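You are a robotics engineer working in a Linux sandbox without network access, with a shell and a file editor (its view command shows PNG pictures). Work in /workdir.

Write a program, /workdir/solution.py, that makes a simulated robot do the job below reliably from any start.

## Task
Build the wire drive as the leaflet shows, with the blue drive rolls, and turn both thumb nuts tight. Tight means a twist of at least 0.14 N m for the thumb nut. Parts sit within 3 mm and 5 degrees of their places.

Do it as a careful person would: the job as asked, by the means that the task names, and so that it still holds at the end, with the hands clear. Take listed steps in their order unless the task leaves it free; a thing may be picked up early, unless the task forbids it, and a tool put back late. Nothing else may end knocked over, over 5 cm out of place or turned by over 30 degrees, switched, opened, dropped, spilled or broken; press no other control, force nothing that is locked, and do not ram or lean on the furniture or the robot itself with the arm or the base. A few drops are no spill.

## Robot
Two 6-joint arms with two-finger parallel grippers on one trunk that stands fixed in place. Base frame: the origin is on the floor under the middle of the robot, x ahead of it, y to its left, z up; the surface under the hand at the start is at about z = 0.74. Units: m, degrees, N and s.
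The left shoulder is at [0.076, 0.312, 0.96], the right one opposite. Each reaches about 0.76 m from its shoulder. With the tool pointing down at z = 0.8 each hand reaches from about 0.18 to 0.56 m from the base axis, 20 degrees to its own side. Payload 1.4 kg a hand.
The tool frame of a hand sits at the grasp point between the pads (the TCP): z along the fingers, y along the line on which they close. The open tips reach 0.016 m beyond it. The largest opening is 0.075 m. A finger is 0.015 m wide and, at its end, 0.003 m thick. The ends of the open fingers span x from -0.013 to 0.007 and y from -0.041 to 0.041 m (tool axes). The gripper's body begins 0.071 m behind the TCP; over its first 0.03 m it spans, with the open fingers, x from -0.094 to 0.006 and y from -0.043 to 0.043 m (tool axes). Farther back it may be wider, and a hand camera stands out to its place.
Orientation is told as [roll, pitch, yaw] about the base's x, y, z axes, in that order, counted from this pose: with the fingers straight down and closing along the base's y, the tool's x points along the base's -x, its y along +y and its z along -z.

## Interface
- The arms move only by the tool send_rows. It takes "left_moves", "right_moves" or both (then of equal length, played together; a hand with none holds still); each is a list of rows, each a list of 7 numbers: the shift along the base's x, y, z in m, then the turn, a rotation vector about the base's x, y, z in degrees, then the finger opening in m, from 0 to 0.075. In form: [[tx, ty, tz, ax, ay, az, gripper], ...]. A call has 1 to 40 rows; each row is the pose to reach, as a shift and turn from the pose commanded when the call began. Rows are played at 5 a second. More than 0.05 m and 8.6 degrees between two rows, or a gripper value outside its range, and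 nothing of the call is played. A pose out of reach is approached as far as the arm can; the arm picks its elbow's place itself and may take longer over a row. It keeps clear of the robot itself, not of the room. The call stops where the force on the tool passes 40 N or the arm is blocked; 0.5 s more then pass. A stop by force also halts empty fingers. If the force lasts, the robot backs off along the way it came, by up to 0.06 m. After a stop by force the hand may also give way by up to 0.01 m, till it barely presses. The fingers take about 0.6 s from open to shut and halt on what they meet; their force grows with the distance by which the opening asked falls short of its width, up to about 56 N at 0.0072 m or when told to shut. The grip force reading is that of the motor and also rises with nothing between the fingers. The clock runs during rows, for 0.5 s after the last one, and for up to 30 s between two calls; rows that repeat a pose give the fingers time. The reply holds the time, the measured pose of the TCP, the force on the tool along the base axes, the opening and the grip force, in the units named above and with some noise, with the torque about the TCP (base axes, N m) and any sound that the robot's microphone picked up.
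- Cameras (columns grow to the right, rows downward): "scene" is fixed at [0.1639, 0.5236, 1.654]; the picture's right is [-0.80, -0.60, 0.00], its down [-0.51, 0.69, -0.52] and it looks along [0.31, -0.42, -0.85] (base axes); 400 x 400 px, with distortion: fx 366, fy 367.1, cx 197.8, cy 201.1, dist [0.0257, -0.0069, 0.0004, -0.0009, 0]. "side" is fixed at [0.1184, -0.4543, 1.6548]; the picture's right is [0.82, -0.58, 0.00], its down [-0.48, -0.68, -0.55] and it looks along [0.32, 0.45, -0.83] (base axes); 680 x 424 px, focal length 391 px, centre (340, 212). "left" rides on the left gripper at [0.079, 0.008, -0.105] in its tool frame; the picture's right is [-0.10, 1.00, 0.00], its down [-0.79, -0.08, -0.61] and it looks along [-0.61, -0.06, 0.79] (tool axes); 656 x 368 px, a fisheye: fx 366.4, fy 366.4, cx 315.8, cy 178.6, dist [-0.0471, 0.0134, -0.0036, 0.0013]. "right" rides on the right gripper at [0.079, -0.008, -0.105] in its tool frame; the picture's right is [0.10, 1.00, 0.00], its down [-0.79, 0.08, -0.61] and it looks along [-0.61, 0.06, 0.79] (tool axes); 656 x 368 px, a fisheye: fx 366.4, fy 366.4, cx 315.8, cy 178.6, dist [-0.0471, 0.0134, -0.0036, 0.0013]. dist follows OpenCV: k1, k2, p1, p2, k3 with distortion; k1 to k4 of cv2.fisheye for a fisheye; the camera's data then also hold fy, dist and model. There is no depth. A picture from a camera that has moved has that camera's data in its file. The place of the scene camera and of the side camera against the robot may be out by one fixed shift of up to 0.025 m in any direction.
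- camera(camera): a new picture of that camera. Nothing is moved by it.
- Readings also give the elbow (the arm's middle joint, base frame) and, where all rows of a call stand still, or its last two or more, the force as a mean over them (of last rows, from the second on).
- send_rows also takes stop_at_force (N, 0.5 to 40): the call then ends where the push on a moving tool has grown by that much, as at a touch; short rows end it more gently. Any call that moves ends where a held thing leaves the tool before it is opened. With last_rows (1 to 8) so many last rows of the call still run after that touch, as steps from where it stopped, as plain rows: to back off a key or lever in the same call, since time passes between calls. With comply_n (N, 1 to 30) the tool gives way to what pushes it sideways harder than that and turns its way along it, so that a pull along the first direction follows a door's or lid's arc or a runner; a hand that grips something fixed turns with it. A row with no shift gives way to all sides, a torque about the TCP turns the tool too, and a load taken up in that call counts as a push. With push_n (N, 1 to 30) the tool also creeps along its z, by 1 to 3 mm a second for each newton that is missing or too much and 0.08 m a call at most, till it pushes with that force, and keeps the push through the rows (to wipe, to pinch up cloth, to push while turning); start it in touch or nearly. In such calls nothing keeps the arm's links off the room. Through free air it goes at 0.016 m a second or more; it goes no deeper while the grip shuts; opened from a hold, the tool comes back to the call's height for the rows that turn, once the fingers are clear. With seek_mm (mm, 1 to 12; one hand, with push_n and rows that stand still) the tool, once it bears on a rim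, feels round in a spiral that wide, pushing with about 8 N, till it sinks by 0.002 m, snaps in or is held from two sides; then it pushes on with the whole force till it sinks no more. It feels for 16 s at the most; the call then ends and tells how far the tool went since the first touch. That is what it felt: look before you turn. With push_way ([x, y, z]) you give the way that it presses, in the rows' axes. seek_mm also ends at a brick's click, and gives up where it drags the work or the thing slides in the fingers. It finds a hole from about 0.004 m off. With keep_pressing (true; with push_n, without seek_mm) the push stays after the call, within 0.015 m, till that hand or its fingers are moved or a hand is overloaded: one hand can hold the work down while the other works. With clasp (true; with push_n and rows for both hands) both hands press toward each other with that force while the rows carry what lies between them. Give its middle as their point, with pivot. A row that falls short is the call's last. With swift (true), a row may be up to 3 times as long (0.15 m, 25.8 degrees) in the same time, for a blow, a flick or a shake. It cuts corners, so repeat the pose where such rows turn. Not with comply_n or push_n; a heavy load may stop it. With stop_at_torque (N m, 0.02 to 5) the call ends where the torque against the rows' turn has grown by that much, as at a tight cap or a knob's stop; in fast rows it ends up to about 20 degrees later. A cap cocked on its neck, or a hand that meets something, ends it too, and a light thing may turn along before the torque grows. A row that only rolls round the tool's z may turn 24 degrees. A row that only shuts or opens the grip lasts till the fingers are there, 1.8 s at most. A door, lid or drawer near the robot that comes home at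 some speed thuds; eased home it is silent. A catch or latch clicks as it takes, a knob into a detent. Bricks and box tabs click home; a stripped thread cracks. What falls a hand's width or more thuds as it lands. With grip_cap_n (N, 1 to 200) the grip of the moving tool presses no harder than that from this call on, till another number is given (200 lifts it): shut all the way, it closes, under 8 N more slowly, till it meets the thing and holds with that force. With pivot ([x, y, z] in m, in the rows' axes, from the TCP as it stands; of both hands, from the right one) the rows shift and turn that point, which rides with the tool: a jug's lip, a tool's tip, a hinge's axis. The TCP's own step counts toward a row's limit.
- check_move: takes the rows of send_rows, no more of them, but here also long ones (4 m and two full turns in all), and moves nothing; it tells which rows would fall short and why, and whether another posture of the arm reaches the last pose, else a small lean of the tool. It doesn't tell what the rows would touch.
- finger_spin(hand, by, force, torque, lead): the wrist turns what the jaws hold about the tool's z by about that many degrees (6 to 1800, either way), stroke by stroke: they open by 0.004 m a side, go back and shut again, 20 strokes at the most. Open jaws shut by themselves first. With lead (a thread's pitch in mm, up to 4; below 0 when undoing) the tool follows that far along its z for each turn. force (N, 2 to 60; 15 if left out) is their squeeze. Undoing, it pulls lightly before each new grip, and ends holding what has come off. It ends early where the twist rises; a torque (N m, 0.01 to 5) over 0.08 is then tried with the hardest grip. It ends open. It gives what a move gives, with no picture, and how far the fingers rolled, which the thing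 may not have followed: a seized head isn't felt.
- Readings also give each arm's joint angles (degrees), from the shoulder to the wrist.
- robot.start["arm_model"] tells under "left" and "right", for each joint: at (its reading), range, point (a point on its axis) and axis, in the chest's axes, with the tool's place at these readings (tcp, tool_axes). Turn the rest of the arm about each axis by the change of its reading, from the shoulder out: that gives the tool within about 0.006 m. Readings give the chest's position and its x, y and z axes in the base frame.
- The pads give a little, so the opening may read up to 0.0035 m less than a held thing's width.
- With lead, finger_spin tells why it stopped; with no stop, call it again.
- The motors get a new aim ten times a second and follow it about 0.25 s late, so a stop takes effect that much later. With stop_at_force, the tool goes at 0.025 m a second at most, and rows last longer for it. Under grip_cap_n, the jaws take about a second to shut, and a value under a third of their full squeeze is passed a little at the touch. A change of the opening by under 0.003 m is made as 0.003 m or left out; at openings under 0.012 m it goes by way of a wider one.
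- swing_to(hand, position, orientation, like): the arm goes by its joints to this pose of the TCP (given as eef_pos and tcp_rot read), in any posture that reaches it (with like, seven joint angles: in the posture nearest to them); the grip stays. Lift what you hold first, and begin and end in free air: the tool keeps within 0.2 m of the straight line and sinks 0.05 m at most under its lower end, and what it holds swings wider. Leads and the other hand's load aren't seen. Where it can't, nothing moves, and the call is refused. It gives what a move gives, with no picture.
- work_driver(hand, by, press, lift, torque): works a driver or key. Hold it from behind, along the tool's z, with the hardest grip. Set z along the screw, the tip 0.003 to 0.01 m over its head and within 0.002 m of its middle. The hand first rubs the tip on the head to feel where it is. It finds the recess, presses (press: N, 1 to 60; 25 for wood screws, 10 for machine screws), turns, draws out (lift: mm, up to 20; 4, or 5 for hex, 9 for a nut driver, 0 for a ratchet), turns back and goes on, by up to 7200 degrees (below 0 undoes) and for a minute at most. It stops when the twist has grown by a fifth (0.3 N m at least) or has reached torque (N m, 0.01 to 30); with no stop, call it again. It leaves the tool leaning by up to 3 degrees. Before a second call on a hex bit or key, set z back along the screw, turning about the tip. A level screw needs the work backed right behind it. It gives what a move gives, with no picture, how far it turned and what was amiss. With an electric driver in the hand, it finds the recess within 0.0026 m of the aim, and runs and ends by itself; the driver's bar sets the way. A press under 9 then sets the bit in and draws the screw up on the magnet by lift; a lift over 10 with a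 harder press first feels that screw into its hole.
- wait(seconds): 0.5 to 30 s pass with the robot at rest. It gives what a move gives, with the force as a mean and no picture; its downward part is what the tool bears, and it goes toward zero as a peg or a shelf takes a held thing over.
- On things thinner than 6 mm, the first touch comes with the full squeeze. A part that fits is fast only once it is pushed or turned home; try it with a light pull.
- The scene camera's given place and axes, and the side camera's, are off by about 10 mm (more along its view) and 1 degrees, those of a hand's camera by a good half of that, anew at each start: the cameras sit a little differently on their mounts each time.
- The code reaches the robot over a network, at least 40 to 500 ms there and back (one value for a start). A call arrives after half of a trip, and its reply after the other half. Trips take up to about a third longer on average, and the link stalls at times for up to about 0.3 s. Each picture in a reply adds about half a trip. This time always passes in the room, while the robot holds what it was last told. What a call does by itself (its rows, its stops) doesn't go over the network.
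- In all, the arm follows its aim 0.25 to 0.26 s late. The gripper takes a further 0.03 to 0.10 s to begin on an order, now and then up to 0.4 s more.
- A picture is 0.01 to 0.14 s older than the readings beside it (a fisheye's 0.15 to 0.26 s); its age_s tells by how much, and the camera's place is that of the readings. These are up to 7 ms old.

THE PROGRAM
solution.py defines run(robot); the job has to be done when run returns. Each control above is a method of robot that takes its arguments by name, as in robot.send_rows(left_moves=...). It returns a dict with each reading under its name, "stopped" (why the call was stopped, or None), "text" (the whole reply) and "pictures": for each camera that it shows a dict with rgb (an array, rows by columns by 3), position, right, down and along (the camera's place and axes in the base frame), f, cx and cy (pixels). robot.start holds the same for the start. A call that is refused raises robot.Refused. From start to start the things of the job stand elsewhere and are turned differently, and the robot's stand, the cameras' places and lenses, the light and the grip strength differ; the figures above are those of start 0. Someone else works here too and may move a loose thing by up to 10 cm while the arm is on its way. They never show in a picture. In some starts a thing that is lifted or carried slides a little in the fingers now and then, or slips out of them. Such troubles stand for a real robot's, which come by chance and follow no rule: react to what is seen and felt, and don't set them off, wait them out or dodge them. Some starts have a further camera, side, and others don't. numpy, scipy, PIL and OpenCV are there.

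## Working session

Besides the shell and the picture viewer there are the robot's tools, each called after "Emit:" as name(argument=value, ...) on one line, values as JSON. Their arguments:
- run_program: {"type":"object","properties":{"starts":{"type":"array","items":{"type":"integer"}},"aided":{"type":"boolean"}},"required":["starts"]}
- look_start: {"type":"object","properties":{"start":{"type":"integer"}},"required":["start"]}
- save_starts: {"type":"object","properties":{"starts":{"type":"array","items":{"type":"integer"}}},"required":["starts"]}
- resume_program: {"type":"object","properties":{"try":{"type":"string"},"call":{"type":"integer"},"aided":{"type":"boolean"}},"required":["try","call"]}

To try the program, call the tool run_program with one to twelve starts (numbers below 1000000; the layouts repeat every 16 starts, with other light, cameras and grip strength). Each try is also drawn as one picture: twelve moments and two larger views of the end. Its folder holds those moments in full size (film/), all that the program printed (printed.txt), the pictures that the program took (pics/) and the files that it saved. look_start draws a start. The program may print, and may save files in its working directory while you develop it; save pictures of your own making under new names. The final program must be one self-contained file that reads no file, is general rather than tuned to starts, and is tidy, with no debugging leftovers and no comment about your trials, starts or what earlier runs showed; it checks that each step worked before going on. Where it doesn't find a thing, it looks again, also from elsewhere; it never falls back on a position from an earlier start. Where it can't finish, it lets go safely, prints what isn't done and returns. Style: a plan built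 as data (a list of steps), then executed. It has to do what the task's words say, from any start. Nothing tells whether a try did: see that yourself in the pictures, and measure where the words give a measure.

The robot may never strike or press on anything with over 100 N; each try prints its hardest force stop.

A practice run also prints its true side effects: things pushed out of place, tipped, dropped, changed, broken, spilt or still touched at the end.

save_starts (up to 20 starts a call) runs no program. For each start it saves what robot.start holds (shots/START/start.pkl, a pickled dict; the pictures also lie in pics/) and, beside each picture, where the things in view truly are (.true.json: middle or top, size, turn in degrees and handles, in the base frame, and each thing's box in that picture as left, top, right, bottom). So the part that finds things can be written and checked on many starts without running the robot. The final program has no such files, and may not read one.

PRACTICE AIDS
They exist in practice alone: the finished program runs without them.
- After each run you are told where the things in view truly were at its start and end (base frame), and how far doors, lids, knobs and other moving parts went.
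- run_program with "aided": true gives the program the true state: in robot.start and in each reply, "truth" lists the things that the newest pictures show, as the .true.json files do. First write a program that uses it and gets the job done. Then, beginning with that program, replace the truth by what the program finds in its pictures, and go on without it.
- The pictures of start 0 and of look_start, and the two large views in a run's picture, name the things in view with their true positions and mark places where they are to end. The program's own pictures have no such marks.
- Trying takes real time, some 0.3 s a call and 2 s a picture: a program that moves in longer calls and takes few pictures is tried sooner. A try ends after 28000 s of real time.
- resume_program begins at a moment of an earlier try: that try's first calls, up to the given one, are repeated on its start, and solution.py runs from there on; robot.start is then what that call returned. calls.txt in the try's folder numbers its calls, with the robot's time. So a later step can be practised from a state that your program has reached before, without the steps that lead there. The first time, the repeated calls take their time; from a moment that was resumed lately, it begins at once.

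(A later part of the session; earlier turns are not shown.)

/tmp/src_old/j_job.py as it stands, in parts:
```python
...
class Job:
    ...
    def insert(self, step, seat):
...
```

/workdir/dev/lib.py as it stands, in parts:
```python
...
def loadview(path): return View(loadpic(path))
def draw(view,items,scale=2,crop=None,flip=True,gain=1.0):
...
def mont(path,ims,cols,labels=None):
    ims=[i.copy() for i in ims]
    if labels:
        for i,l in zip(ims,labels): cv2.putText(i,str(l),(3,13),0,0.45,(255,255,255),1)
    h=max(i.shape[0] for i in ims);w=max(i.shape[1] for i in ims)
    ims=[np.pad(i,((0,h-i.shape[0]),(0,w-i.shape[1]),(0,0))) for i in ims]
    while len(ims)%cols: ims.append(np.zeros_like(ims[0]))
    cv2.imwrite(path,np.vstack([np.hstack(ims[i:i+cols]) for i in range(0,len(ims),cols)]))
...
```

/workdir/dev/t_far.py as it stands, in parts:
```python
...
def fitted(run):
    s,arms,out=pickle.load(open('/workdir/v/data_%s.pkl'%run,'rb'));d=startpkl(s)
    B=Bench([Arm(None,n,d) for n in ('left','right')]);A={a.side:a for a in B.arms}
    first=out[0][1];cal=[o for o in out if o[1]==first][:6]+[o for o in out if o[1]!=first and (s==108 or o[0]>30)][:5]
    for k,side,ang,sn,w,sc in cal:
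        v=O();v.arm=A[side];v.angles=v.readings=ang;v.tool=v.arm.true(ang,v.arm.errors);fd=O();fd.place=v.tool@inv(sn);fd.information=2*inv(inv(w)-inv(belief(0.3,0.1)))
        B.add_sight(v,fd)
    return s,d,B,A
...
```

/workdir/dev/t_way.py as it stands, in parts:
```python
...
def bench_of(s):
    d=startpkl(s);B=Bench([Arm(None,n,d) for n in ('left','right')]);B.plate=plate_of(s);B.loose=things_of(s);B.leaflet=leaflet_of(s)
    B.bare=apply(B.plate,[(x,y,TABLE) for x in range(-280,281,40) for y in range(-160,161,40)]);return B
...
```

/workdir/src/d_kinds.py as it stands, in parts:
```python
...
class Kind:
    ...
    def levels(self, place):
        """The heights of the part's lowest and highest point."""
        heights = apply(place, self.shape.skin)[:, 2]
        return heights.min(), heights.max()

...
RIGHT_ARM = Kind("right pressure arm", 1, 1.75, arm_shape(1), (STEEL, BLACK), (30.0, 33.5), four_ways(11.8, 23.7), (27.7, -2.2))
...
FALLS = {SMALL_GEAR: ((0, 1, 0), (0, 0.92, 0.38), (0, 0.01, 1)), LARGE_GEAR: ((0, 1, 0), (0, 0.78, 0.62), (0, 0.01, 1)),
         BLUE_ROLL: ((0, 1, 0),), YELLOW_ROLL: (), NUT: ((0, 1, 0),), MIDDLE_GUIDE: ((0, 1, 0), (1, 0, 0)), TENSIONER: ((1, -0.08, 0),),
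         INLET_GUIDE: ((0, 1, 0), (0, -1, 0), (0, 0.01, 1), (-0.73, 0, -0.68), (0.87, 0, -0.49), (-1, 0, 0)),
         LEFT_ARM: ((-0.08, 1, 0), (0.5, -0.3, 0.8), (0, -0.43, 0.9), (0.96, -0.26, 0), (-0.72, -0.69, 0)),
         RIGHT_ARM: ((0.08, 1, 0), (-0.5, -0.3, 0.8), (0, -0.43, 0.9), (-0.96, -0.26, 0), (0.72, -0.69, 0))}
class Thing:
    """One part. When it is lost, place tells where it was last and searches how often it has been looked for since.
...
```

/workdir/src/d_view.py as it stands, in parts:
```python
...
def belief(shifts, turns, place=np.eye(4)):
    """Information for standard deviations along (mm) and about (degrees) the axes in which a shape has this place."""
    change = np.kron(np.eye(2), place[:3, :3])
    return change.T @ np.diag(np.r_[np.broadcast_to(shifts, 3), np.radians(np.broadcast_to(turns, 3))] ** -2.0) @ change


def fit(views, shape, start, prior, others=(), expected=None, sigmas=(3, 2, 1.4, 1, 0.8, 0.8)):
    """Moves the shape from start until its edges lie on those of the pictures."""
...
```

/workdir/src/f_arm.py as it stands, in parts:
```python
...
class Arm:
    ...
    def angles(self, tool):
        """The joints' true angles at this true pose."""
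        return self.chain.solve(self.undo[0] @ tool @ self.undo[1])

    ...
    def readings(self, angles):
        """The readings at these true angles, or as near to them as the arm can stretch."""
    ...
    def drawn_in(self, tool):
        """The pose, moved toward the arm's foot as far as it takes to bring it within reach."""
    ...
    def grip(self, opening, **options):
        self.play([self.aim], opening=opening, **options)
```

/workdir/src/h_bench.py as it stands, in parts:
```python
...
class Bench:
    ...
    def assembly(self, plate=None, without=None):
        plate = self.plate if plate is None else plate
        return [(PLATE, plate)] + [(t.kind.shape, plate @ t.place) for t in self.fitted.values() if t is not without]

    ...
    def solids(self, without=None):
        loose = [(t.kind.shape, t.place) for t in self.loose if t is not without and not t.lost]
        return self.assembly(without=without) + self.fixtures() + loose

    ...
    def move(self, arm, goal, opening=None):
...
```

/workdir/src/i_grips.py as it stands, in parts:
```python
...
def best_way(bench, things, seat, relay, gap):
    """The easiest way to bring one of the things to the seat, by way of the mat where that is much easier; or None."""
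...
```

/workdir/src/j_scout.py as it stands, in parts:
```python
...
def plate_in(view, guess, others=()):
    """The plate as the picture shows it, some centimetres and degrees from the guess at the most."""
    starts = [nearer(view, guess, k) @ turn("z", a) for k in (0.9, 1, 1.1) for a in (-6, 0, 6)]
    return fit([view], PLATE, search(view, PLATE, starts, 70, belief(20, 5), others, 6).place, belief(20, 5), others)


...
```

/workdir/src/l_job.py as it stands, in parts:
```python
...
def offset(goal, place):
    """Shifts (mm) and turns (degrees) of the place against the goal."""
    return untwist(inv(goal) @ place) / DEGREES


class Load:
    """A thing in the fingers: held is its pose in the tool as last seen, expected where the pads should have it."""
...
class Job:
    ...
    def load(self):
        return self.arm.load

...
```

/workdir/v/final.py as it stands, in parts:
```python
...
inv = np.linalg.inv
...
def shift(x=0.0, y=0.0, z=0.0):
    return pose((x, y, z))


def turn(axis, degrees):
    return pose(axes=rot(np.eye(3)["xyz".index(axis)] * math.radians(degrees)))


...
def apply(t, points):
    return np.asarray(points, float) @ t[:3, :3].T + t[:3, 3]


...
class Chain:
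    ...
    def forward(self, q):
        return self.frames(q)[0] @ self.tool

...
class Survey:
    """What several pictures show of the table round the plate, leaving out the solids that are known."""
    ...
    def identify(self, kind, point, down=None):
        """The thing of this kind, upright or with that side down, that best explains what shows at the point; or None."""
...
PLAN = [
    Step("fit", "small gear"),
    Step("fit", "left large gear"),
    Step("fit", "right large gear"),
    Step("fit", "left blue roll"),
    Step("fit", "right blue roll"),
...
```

```bash
cd /workdir && ls runs/052_start202/pics | tail -34 | grep png | tr '\n' ' '; cat dev/t_fall.py; cat dev/t_way.py; python3 - <<'EOF'
import sys; sys.path.insert(0,'dev')
from lib import *
ps=sorted(glob.glob('/workdir/runs/052_start202/pics/*.png'))[-6:]
mont('/workdir/v/a.png',[cv2.imread(p)[::-1,::-1].copy() for p in ps],2,[p[-14:] for p in ps])
EOF
```

```text
569_left.png 573_left.png 577_left.png 581_left.png 586_left.png 590_left.png 594_left.png 600_left.png 604_left.png 608_left.png 615_left.png 619_left.png 623_left.png 627_left.png 631_left.png 635_left.png 640_left.png from t_way import *
import lib as L
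L.LOG=lambda *a:None
rng=np.random.default_rng(int(sys.argv[1]));N=int(sys.argv[2])
for k in [eval(x) for x in sys.argv[3:]]:
  for down in FALLS[k]:
    out=[];t0=time.time()
    for i in range(N):
        s=rng.integers(16);B=bench_of(s);th=[t for t in B.loose if t.kind is k][0]
        n=[st.kind for st in PLAN].index(k)
        for st in PLAN[:n]:
            if st.action!='tighten': B.loose.remove([t for t in B.loose if t.kind is st.kind][0]);B.fitted[st.label]=Thing(st.kind,st.seat)
        p0=th.middle*(1,1,0)+(0,0,740)
        while True:
            p=p0+np.r_[rng.normal(0,20,2),0]+unit((B.plate[:3,3]-p0)*(1,1,0))*rng.uniform(0,80)
            th.place=pose(p)@turn('z',rng.uniform(0,15))@k.poses(down)[rng.integers(24)]
            if B.room(apply(th.place,k.shape.skin)+(0,0,2),th)>0: break
        w=None
        for gap in (14,9):
            w=best_way(B,[th],B.plate@PLAN[n].seat,True,gap)
            if w: break
        out.append('NONE(%d %.0f,%.0f r%.0f)'%(s,*p[:2],min(sh.distance(apply(inv(pl)@th.place,k.shape.skin)+(0,0,0)).min() for sh,pl in [(PLATE,B.plate@shift(z=-35))])) if w is None else '%.1f[t%d f%.0f l%.0f%s]'%(w.cost,w.grip.tilt,w.grip.floor,lean(w.end),'g'*(gap==9)))
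    print(k.name,down,'%.1fs'%((time.time()-t0)/N),' '.join(out),flush=True)
from t_plan import *
def leaflet_of(s):
    for k in (s%16,s%16+32):
        for f in glob.glob(f'/workdir/shots/{k}/pics/*.true.json'):
            for t in json.load(open(f))['things']:
                if t['name']=='leaflet':
                    T=pose(np.array(t['centre'])*1000,turn('z',t['yaw']))@shift(0,-96+7,0);T[2,3]=740;return T
def things_of(s):
    out={}
    for k in (s%16,s%16+32):
        for t in truth_of(k): out.setdefault(tuple(t.place[:2,3].round()),t)
    P=plate_of(s)
    for t in out.values():
        if t.kind in(BLUE_ROLL,YELLOW_ROLL): t.kind=YELLOW_ROLL if min(norm(apply(P,(x,y,-50))-t.place[:3,3]) for x,y in ((265,-40),(190,35)))<3 else BLUE_ROLL
    return list(out.values())
def bench_of(s):
    d=startpkl(s);B=Bench([Arm(None,n,d) for n in ('left','right')]);B.plate=plate_of(s);B.loose=things_of(s);B.leaflet=leaflet_of(s)
    B.bare=apply(B.plate,[(x,y,TABLE) for x in range(-280,281,40) for y in range(-160,161,40)]);return B
if __name__=='__main__':
  for s in map(int,sys.argv[1:]):
    B=bench_of(s);t0=time.time();out=[]
    for st in PLAN:
        if st.action=='tighten': continue
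        k=st.kind;o=''
        for relay in (True,False):
            w=best_way(B,[t for t in B.loose if t.kind is k],B.plate@st.seat@turn('z',st.swing),relay)
            if w is None: o+='NONE';break
            o+='%s%d:%.0f>%.0f(%.1f) '%(w.arm.side[0],w.grip.tilt,w.arm.angles(w.thing.place@w.grip.tool)[2],w.arm.angles(w.end@w.grip.tool)[2],w.cost)
            if w.final: B.loose.remove(w.thing);break
            w.thing.place=w.end
        B.fitted[st.label]=Thing(k,st.seat);out.append(''.join(x[0] for x in st.label.split()).upper()+' '+o)
    print(s,'%.0fs'%(time.time()-t0),'| '.join(out))
```

View /workdir/v/a.png

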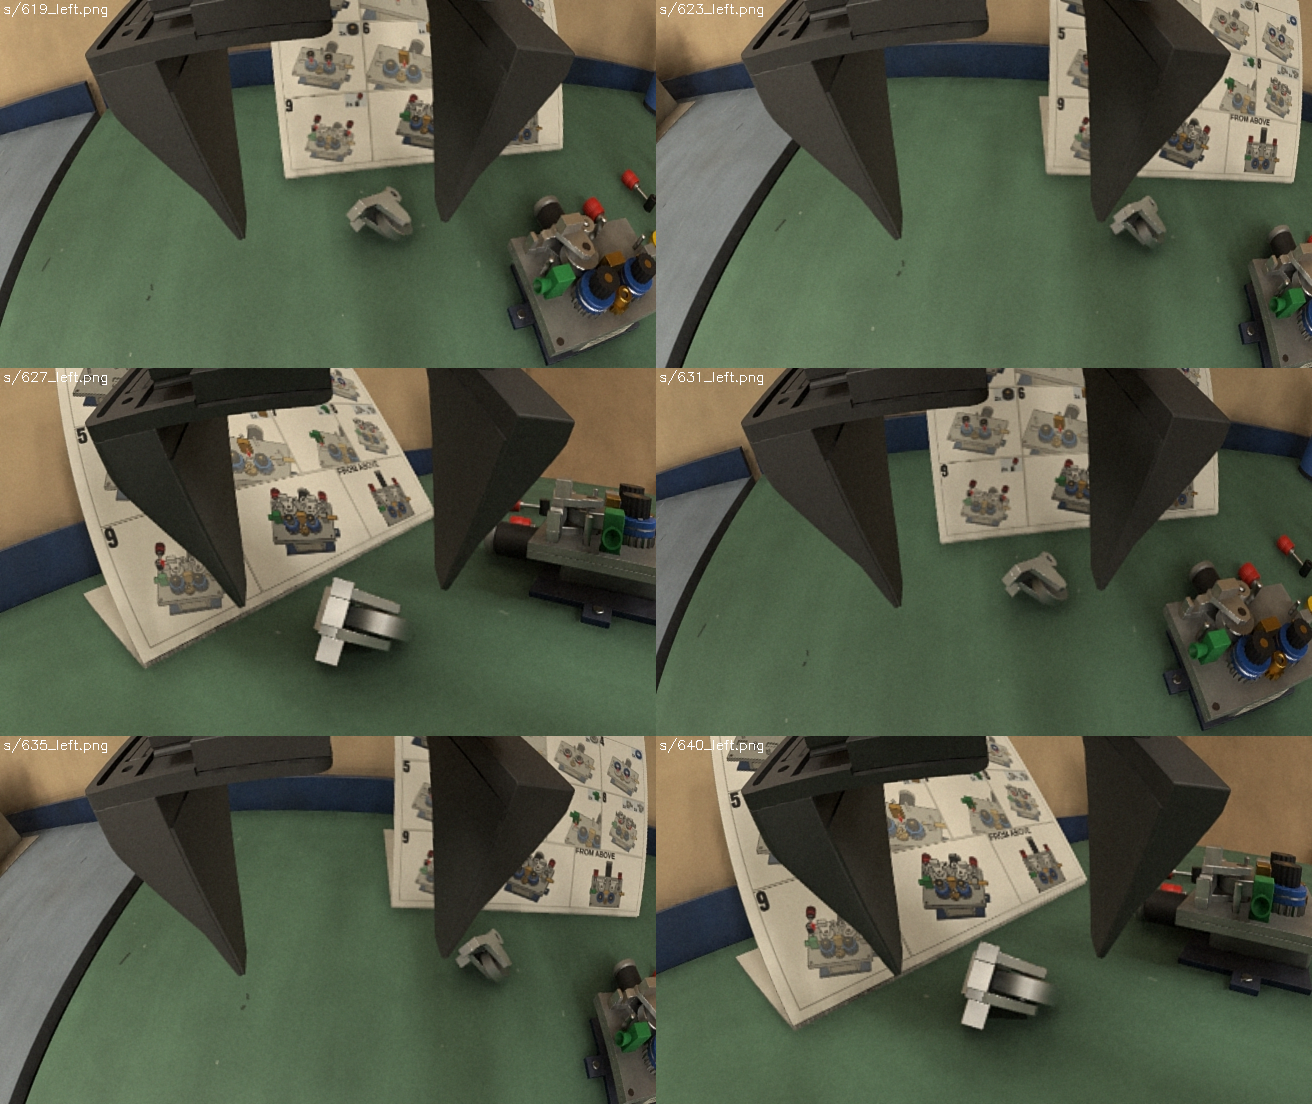

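```bash
cd /workdir/dev && cat t_plan.py | head -40; cat > t_202.py <<'EOF'
from t_way import *
import lib as L
L.LOG=lambda *a:None
run='/workdir/runs/052_start202/pics/'
B=bench_of(10);P=B.plate
for st in PLAN[:12]:
    if st.action!='tighten': B.loose.remove([t for t in B.loose if t.kind is st.kind][0]);B.fitted[st.label]=Thing(st.kind,st.seat)
th=[t for t in B.loose if t.kind is RIGHT_ARM][0];th.lost=True
vs=[]
for n in ('619','623','627','631','640'):
    v=loadview(run+n+'_left');f=plate_in(v,P,B.assembly()[1:]);print(n,f.score,f.length,offset(P,f.place))
    v.frame=P@inv(f.place)@v.frame;vs.append(v)
S=Survey(vs,P,B.solids())
res=[]
for down in (None,*FALLS[RIGHT_ARM]):
    t=S.identify(RIGHT_ARM,np.array([624,252,740.]),down)
    if t: print(down,t.score,t.place[:3,3],t.place[2,:3]*-1,t.middle);res.append(t)
t=max(res,key=lambda t:t.score)
f=fit(vs,RIGHT_ARM.shape,t.place,belief(5,8));print(f.score,-f.place[2,:3],apply(f.place,RIGHT_ARM.shape.centre),RIGHT_ARM.levels(f.place))
mont('/workdir/v/a.png',[draw(v,[(RIGHT_ARM.shape,t.place)],3,(140,120)) for v in vs],3)
pickle.dump((t.place,f.place),open('/workdir/v/f202.pkl','wb'))
EOF
python3 t_202.py
```

```text
from lib import *
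class R: pass
NAMES={'small gear':SMALL_GEAR,'large gear':LARGE_GEAR,'thumb nut':NUT,'middle wire guide':MIDDLE_GUIDE,'inlet guide':INLET_GUIDE,'left-hand pressure arm':LEFT_ARM,'right-hand pressure arm':RIGHT_ARM,'tensioner':TENSIONER,'drive roll':BLUE_ROLL}
def truth_things(lst):
    out={}
    for t in lst:
        if t['name'] not in NAMES: continue
        k=NAMES[t['name']];s=k.shape.skin;c=(s.min(0)+s.max(0))/2
        if k is TENSIONER: c=np.array([0,29.2,12])
        T=pose(np.array(t['centre'])*1000,turn('z',t['yaw']))@shift(-c[0],-c[1],0);T[2,3]=t['foot_top_z'][0]*1000
        out[(t['name'],tuple(t['centre']))]=Thing(k,T)
    return list(out.values())
def truth_of(s):
    L=truth_of0(s);R=[t for t in L if t.kind is BLUE_ROLL]
    for a in R:
        for b in R:
            if a is not b and abs(norm(a.place[:3,3]-b.place[:3,3])-106.07)<1.5 and abs(heading(a.place)-heading(b.place))<0.1: a.kind=YELLOW_ROLL
    for a in R:
        if a.kind is BLUE_ROLL and abs(wrap(heading(a.place),45))<0.01: a.kind=YELLOW_ROLL
    return L
def truth_of0(s):
    return truth_things(sum((json.load(open(f))['things'] for f in glob.glob(f'/workdir/shots/{s}/pics/*.true.json')),[]))
SEATS=[(SMALL_GEAR,shift(*SMALL_PIN,0))]+[(k,shift(*p,z)) for k,z in ((LARGE_GEAR,0),(BLUE_ROLL,8.3),(NUT,20.3)) for p in STUDS]+[(MIDDLE_GUIDE,shift(0,0,-6.5)),(INLET_GUIDE,shift(*INLET_POCKET,-6.5)),(LEFT_ARM,shift(*ARM_PINS[0],0)),(RIGHT_ARM,shift(*ARM_PINS[1],0))]+[(TENSIONER,shift(*p,0)) for p in SIDE_PINS]
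if __name__=='__main__':
    P=pickle.load(open('dev/plates.pkl','rb'))
    for s in map(int,sys.argv[1:]):
        d=startpkl(s);B=Bench([Arm(None,n,d) for n in ('left','right')]);B.plate=upright(P[s]);B.plate[2,3]=790;B.loose=truth_of(s)
        print('---',s,B.plate[:3,3],heading(B.plate))
        for k,seat in SEATS:
            t0=time.time();best=None
            for th in B.loose:
                if th.kind is k:
                    w=B.carries(th,B.plate@seat)
                    if w and (best is None or w[0][0]<best[0][0]): best=(w[0],th,len(w))
            if best:
                (c,a,g,wd,goal),th,n=best;print(k.name,th.place[:2,3],a.side,round(c,2),n,'tilt',round(180-lean(g)),wd,a.angles(th.place@g).round(),a.angles(goal@g).round(),round(time.time()-t0,1));B.loose.remove(th)
            else: print(k.name,'NONE',[t.place[:2,3] for t in B.loose if t.kind is k])
            B.fitted.append(Thing(k,seat))
def true_plate(s):
    Y=[t for t in truth_of(s) if t.kind is YELLOW_ROLL]
619 0.47725522208919685 1194.993740619292 [  2.94 -13.53   3.31   3.63  -0.23  -4.23]
623 0.5764565913114168 482.7643373219166 [-16.11 -29.93  12.72  -1.85   0.66  -8.4 ]
627 0.3842123979638752 933.335289234298 [-18.63 -23.2   -1.53   1.22  -0.09 -10.07]
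631 0.45772742975614666 1199.3358891079265 [  2.18 -14.53   4.07   3.28  -0.19  -4.38]
640 0.3598700329449015 1021.2276143647778 [-21.71 -24.28   0.34   1.11  -0.32 -10.66]
None 0.0996491314529922 [641.33 259.64 739.78] [ 0.  0. -1.] [648.96 227.61 760.7 ]
(0.08, 1, 0) 0.05606058262832805 [614.35 267.94 748.89] [0.05 1.   0.03] [639.97 243.06 764.6 ]
(-0.5, -0.3, 0.8) 0.6231345874507779 [653.9  234.96 770.65] [-0.49 -0.37  0.79] [619.55 250.76 761.06]
(0, -0.43, 0.9) 0.25639897614916657 [649.23 234.19 778.86] [-0.01 -0.41  0.91] [624.58 249.21 752.62]
(-0.96, -0.26, 0) 0.11988123321577687 [655.85 248.38 752.68] [-0.96 -0.28 -0.02] [623.91 244.73 774.77]
(0.72, -0.69, 0) 0.07488558490311184 [647.75 255.26 788.2 ] [ 0.7  -0.71 -0.  ] [625.67 252.38 756.17]
0.37159393549332576 [-0.48 -0.37  0.79] [619.78 252.17 761.8 ] (np.float64(741.4097029135112), np.float64(805.5938353187241))
```

View /workdir/v/a.png

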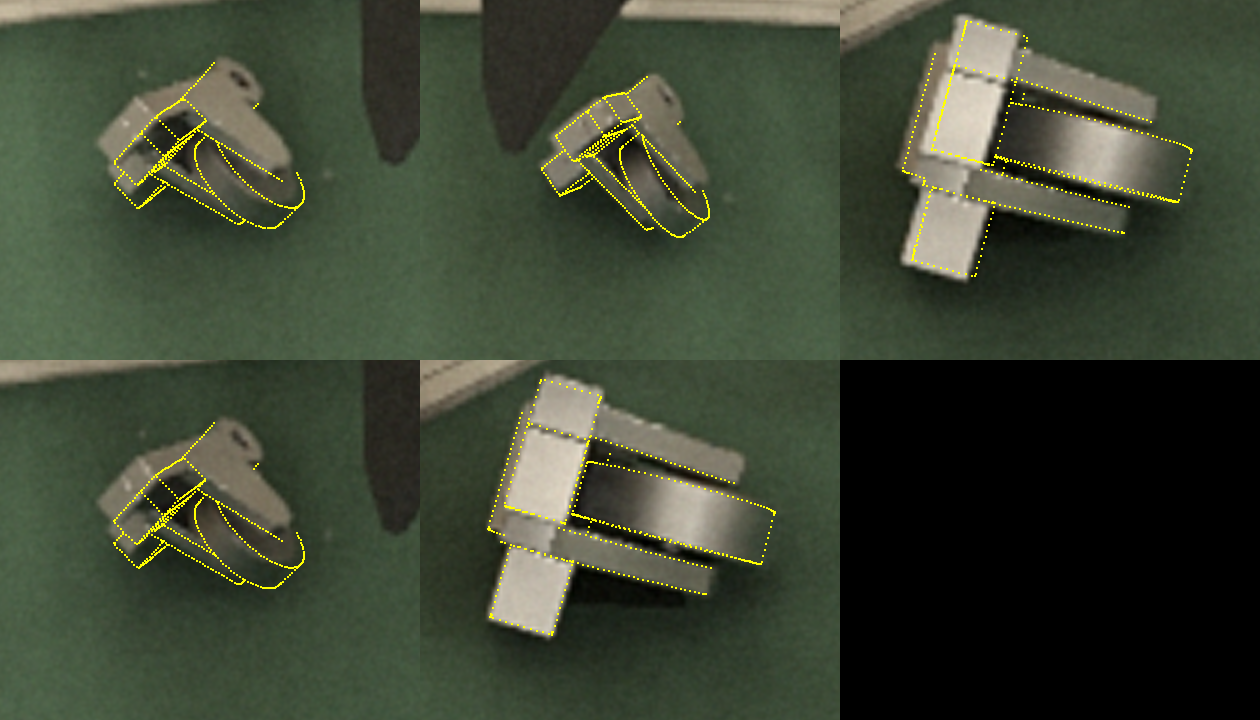

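```bash
cd /workdir/dev && (timeout 560 python3 t_fall.py 1 5 RIGHT_ARM > ../v/fa.txt & timeout 560 python3 t_fall.py 2 4 INLET_GUIDE MIDDLE_GUIDE TENSIONER SMALL_GEAR LARGE_GEAR NUT BLUE_ROLL > ../v/fb.txt; wait); cat ../v/fa.txt ../v/fb.txt
```

```text
right pressure arm (0.08, 1, 0) 20.8s 11.5[t24 f2 l90] 9.3[t52 f2 l90] 10.9[t44 f2 l90] 9.4[t52 f2 l90] NONE(0 564,168 r8)
right pressure arm (-0.5, -0.3, 0.8) 3.5s NONE(5 601,259 r78) NONE(5 588,217 r49) NONE(5 579,232 r63) NONE(8 608,-245 r93) NONE(5 595,200 r31)
right pressure arm (0, -0.43, 0.9) 20.7s NONE(4 559,85 r15) NONE(6 610,127 r11) NONE(15 576,167 r6) NONE(14 587,190 r18) NONE(2 623,143 r31)
right pressure arm (-0.96, -0.26, 0) 11.1s NONE(8 592,-228 r91) NONE(12 556,231 r48) 7.3[t-16 f34 l0] 3.5[t-24 f30 l0] 3.8[t-24 f30 l0]
right pressure arm (0.72, -0.69, 0) 17.3s NONE(7 587,142 r4) 4.9[t60 f30 l0] NONE(6 613,151 r12) NONE(8 545,-268 r32) NONE(14 612,170 r34)
inlet guide (0, 1, 0) 14.7s 7.4[t-46 f24 l0g] 10.8[t78 f26 l15g] 10.2[t52 f1 l90g] 10.5[t52 f1 l90g]
inlet guide (0, -1, 0) 13.0s 10.2[t78 f26 l15g] 7.5[t-46 f24 l0g] 8.7[t78 f26 l15g] 10.4[t-8 f1 l90g]
inlet guide (0, 0.01, 1) 11.5s 5.2[t-126 f26 l90] 5.4[t-126 f26 l90] 5.9[t-126 f26 l90] 5.5[t-126 f26 l90]
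inlet guide (-0.73, 0, -0.68) 4.1s 5.2[t32 f20 l0] 3.3[t8 f25 l0] 3.3[t8 f25 l0] 6.0[t36 f25 l0]
inlet guide (0.87, 0, -0.49) 2.3s 7.1[t52 f20 l0] 6.3[t48 f20 l0] 9.8[t64 f20 l0] 4.5[t36 f20 l0]
inlet guide (-1, 0, 0) 9.2s 6.8[t48 f20 l0] 9.3[t44 f16 l90] 11.0[t-98 f24 l90] 5.3[t-34 f19 l0]
middle guide (0, 1, 0) 7.2s 9.0[t-46 f14 l6] 5.8[t60 f20 l0] 6.0[t-38 f14 l0] 8.5[t8 f1 l90]
middle guide (1, 0, 0) 12.3s 9.2[t44 f9 l90] 8.9[t-98 f26 l90] 13.5[t24 f9 l90] 7.4[t-58 f19 l15]
tensioner (1, -0.08, 0) 24.6s NONE(6 556,-43 r-6) 13.1[t122 f24 l90] NONE(3 633,-16 r31) 11.4[t48 f1 l90]
small gear (0, 1, 0) 13.7s 6.3[t60 f10 l0] 9.4[t110 f3 l90] 13.5[t28 f6 l90] 9.8[t64 f10 l0]
small gear (0, 0.92, 0.38) 18.0s NONE(6 572,196 r43) NONE(0 509,236 r75) NONE(15 468,163 r13) NONE(1 403,69 r29)
```

```bash
cd /workdir && for f in runs/*/out.txt; do grep -H -A14 "^[a-z]* .*left the tool" $f | grep -E "left the tool|found|examine" | grep -v '!!' | cut -c1-150 | sed 's/stopped short: stopped//; s/the held thing.*//; s/runs.//; s/.out.txt//' | head -4; done; grep -c . /dev/null; ls runs | wc -l
```

```text
030_start51:fit left large gear: the left arm  in row 7 (left hand): 
030_start51-[73 168s] found large gear 0.57 [365.95 183.31 739.56] 3.98
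039_start100:fit left blue roll: the right arm  in row 11 (right hand): 
039_start100-[113 300s] found blue drive roll 0.67 [ 419.71 -187.6   739.65] 0.00
039_start100:fit right pressure arm: the left arm  in row 6 (left hand): 
039_start100-[408 1069s] found right pressure arm 0.53 [599.03 159.78 738.69] -94.70
039_start103:fit left large gear: the left arm  in row 15 (left hand): 
039_start103-[69 164s] found large gear 0.56 [471.69 235.83 740.08] 1.99
039_start109:fit right blue roll: the right arm  in row 10 (right hand): 
039_start109-[156 367s] found blue drive roll 0.11 [ 917.46 -284.83  731.36] 0.42
039_start109-[160 373s] found blue drive roll 0.45 [ 522.46 -270.56  738.65] 0.12
044_start109-TROUBLE the left arm  in row 7 (left hand): 
044_start109-TROUBLE the left arm  in row 6 (left hand): 
045_start103:fit middle guide: the left arm  in row 13 (left hand): 
045_start103-[416 964s] found middle guide 0.58 [422.22 181.73 739.89] 19.03 0.07
045_start103-[420 972s] examine middle guide 0.55 [423.92 180.33 737.6 ] 0.52
045_start109:fit right blue roll: the right arm  in row 7 (right hand): 
045_start109-[200 414s] found blue drive roll 0.67 [ 552.81 -303.83  740.4 ] -0.15 0.28
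045_start109:fit middle guide: the left arm  in row 21 (left hand): 
045_start109-[416 938s] found middle guide 0.54 [376.49 102.25 746.86] -145.55 89.61
046_start107:fit left pressure arm: the left arm  in row 16 (left hand): 
046_start107-[477 1194s] found left pressure arm 0.44 [565.38 293.93 737.45] -156.49 0.57
046_start107:fit left pressure arm: the left arm  in row 7 (left hand): 
046_start107-[493 1236s] found left pressure arm 0.51 [572.36 285.38 738.62] -160.46 0.44
046_start110:fit left large gear: the left arm  in row 8 (left hand): 
046_start110-[124 260s] found large gear 0.66 [341.19 306.05 740.75] 7.99 0.63
046_start110:fit left tensioner: the right arm  in row 19 (right hand): 
046_start110-[660 1671s] found tensioner 0.52 [ 394.35 -133.96  749.52] -88.96 89.69
046_start112:fit middle guide: the left arm  in row 17 (left hand): 
046_start112-[416 1134s] found middle guide 0.66 [329.97 224.05 739.94] 0.90 0.10
046_start112-[420 1142s] examine middle guide 0.67 [330.01 223.64 739.  ] 0.20
046_start112:fit middle guide: the left arm  in row 8 (left hand): 
046_start114:fit left tensioner: the right arm  in row 6 (right hand): 
046_start114-[656 1479s] found tensioner 0.53 [399.35 -74.42 741.13] -124.94 0.21
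046_start114-[656 1479s] found tensioner 0.44 [ 657.31 -157.79  738.28] -45.21 0.30
046_start114:fit right tensioner: the right arm  in row 6 (right hand): 
046_start125:fit left tensioner: the left arm  in row 6 (left hand): 
046_start125-[532 1212s] found tensioner 0.52 [400.99 -69.81 740.92] -124.33 0.27
050_start128:fit left large gear: the left arm  in row 13 (left hand): 
050_start128-[115 277s] found large gear 0.44 [417.75 208.4  739.37] 6.29 0.27
050_start132:fit left large gear: the right arm  in row 6 (right hand): 
050_start132-[120 243s] found large gear 0.65 [336.18  48.96 763.16] -39.57 178.97
050_start132-[124 250s] examine large gear 0.68 [339.21  49.34 741.16] 0.14
050_start141:fit small gear: the left arm  in row 15 (left hand): 
050_start141-[96 215s] found small gear 0.54 [420.79  60.88 739.1 ] -2.91 0.27
050_start141:fit left tensioner: the right arm  in row 8 (right hand): 
050_start141-[537 1368s] found tensioner 0.53 [502.67 -88.98 738.53] -88.49 0.16
0
71
```

```bash
cd /workdir/dev && cat t_way2.py; cat > t_over.py <<'EOF'
from t_way import *
import lib as L
L.LOG=lambda *a:None
ROWS=[7,11,6,15,10,7,6,13,7,21,16,7,8,19,17,8,6,6,6,13,6,15,8,13,6,7]
tot=[]
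for s in map(int,sys.argv[1:]):
    B=bench_of(s);out=[]
    for st in PLAN:
        if st.action in('tighten','review'): continue
        k=st.kind
        for relay in (True,False):
            w=best_way(B,[t for t in B.loose if t.kind is k],B.plate@st.seat@turn('z',st.swing),relay,14)
            if w is None: break
            a=w.arm;th=w.thing;B.loose.remove(th);a.command=a.read=a.chain.forward(a.readings(a.angles(th.place@w.grip.tool)));a.lead=np.zeros(6);a.opening=w.grip.width
            a.load=Load(th,w.grip,inv(w.grip.tool));got=[]
            a.follow=lambda tools,shakes=(),opening=None: got.extend(tools)
            B.move(a,a.drawn_in(shift(z=(st.entry+16) if w.final else 30)@w.end@w.grip.tool))
            ps=[apply(inv(B.plate)@t@a.load.held,k.shape.centre) for t in got];a.load=None
            on=[abs(p[0])<92 and -62<p[1]<66 for p in ps]
            pr=np.mean([on[min(r-3,len(on)-1)] for r in ROWS]);tot.append(pr)
            out.append('%d/%d:%.2f'%(on.index(True)+1 if any(on) else 0,len(on),pr))
            if w.final: break
            th.place=w.end;B.loose.append(th)
        B.fitted[st.label]=Thing(k,st.seat)
    print(s,' '.join(out),flush=True)
print(np.mean(tot))
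EOF
(timeout 500 python3 t_over.py 1 3 5 > ../v/o1.txt & timeout 500 python3 t_over.py 2 8 12 > ../v/o2.txt; wait); cat ../v/o1.txt ../v/o2.txt
```

```text
from t_way import *
def plan(s,w):
    B=bench_of(s);t0=time.time();out=[]
    for a in B.arms: a.set_errors(USUAL_ERRORS+ERROR_SPREADS[:,3]*w/3)
    for st in PLAN[:15]:
        if st.action=='tighten':
            wr=min((Wrench(a,B.plate@st.seat,t) for a in B.arms for t in (16,24)),key=lambda w:w.cost);out.append('W %s%d'%(wr.arm.side[0],wr.sweep));continue
        k=st.kind;o=''
        for relay in (True,False):
            for gap in (PICKING_GAP,TIGHT_GAP):
                if x:=best_way(B,[t for t in B.loose if t.kind is k],B.plate@st.seat@turn('z',st.swing),relay,gap): break
            if x is None: o+='NONE';break
            b=lambda p:x.arm.chain.bend(x.arm.angles(p@x.grip.tool))
            o+='%s%d:%.0f>%.0f(%.1f) '%(x.arm.side[0],x.grip.tilt,b(x.thing.place),b(x.end),x.cost)
            if x.final: B.loose.remove(x.thing);break
            x.thing.place=x.end
        B.fitted[st.label]=Thing(k,st.seat);out.append(''.join(x[0] for x in st.label.split()).upper()+' '+o)
    print(s,w,'%.0fs'%(time.time()-t0),'| '.join(out),flush=True)
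if __name__=='__main__':
    w=float(sys.argv[1])
    for s in map(int,sys.argv[2:]): plan(s,w)
1 14/21:0.15 17/26:0.08 11/25:0.35 21/32:0.00 13/33:0.23 20/31:0.00 15/23:0.12 13/24:0.23 14/21:0.15 20/28:0.00 14/26:0.15 0/28:0.00 13/27:0.23 14/22:0.15
3 12/22:0.23 16/24:0.08 15/24:0.12 15/26:0.12 21/29:0.00 18/30:0.04 16/24:0.08 11/23:0.35 19/26:0.04 20/25:0.00 20/29:0.00 0/27:0.00 14/28:0.15 0/29:0.00 15/24:0.12
5 14/18:0.15 20/25:0.00 15/26:0.12 13/25:0.23 22/30:0.00 19/31:0.04 16/25:0.08 12/23:0.23 13/22:0.23 21/29:0.00 16/27:0.08 0/29:0.00 13/27:0.23 0/28:0.00 14/25:0.15
0.10664335664335667
2 11/21:0.35 20/28:0.00 17/29:0.08 14/26:0.15 22/30:0.00 22/34:0.00 17/26:0.08 14/24:0.15 16/23:0.08 19/27:0.04 13/22:0.23 13/32:0.23 14/25:0.15 0/27:0.00 16/25:0.08
8 13/22:0.23 15/23:0.12 19/30:0.04 19/31:0.04 12/20:0.23 13/25:0.23 23/34:0.00 11/22:0.35 14/21:0.15 21/29:0.00 17/28:0.08 20/29:0.00 11/19:0.35
12 11/25:0.35 17/25:0.08 19/30:0.04 14/25:0.15 21/29:0.00 17/28:0.08 20/28:0.00 11/22:0.35 17/24:0.08 16/21:0.08 15/26:0.12 14/27:0.15 14/22:0.15
0.12288930581613511
```

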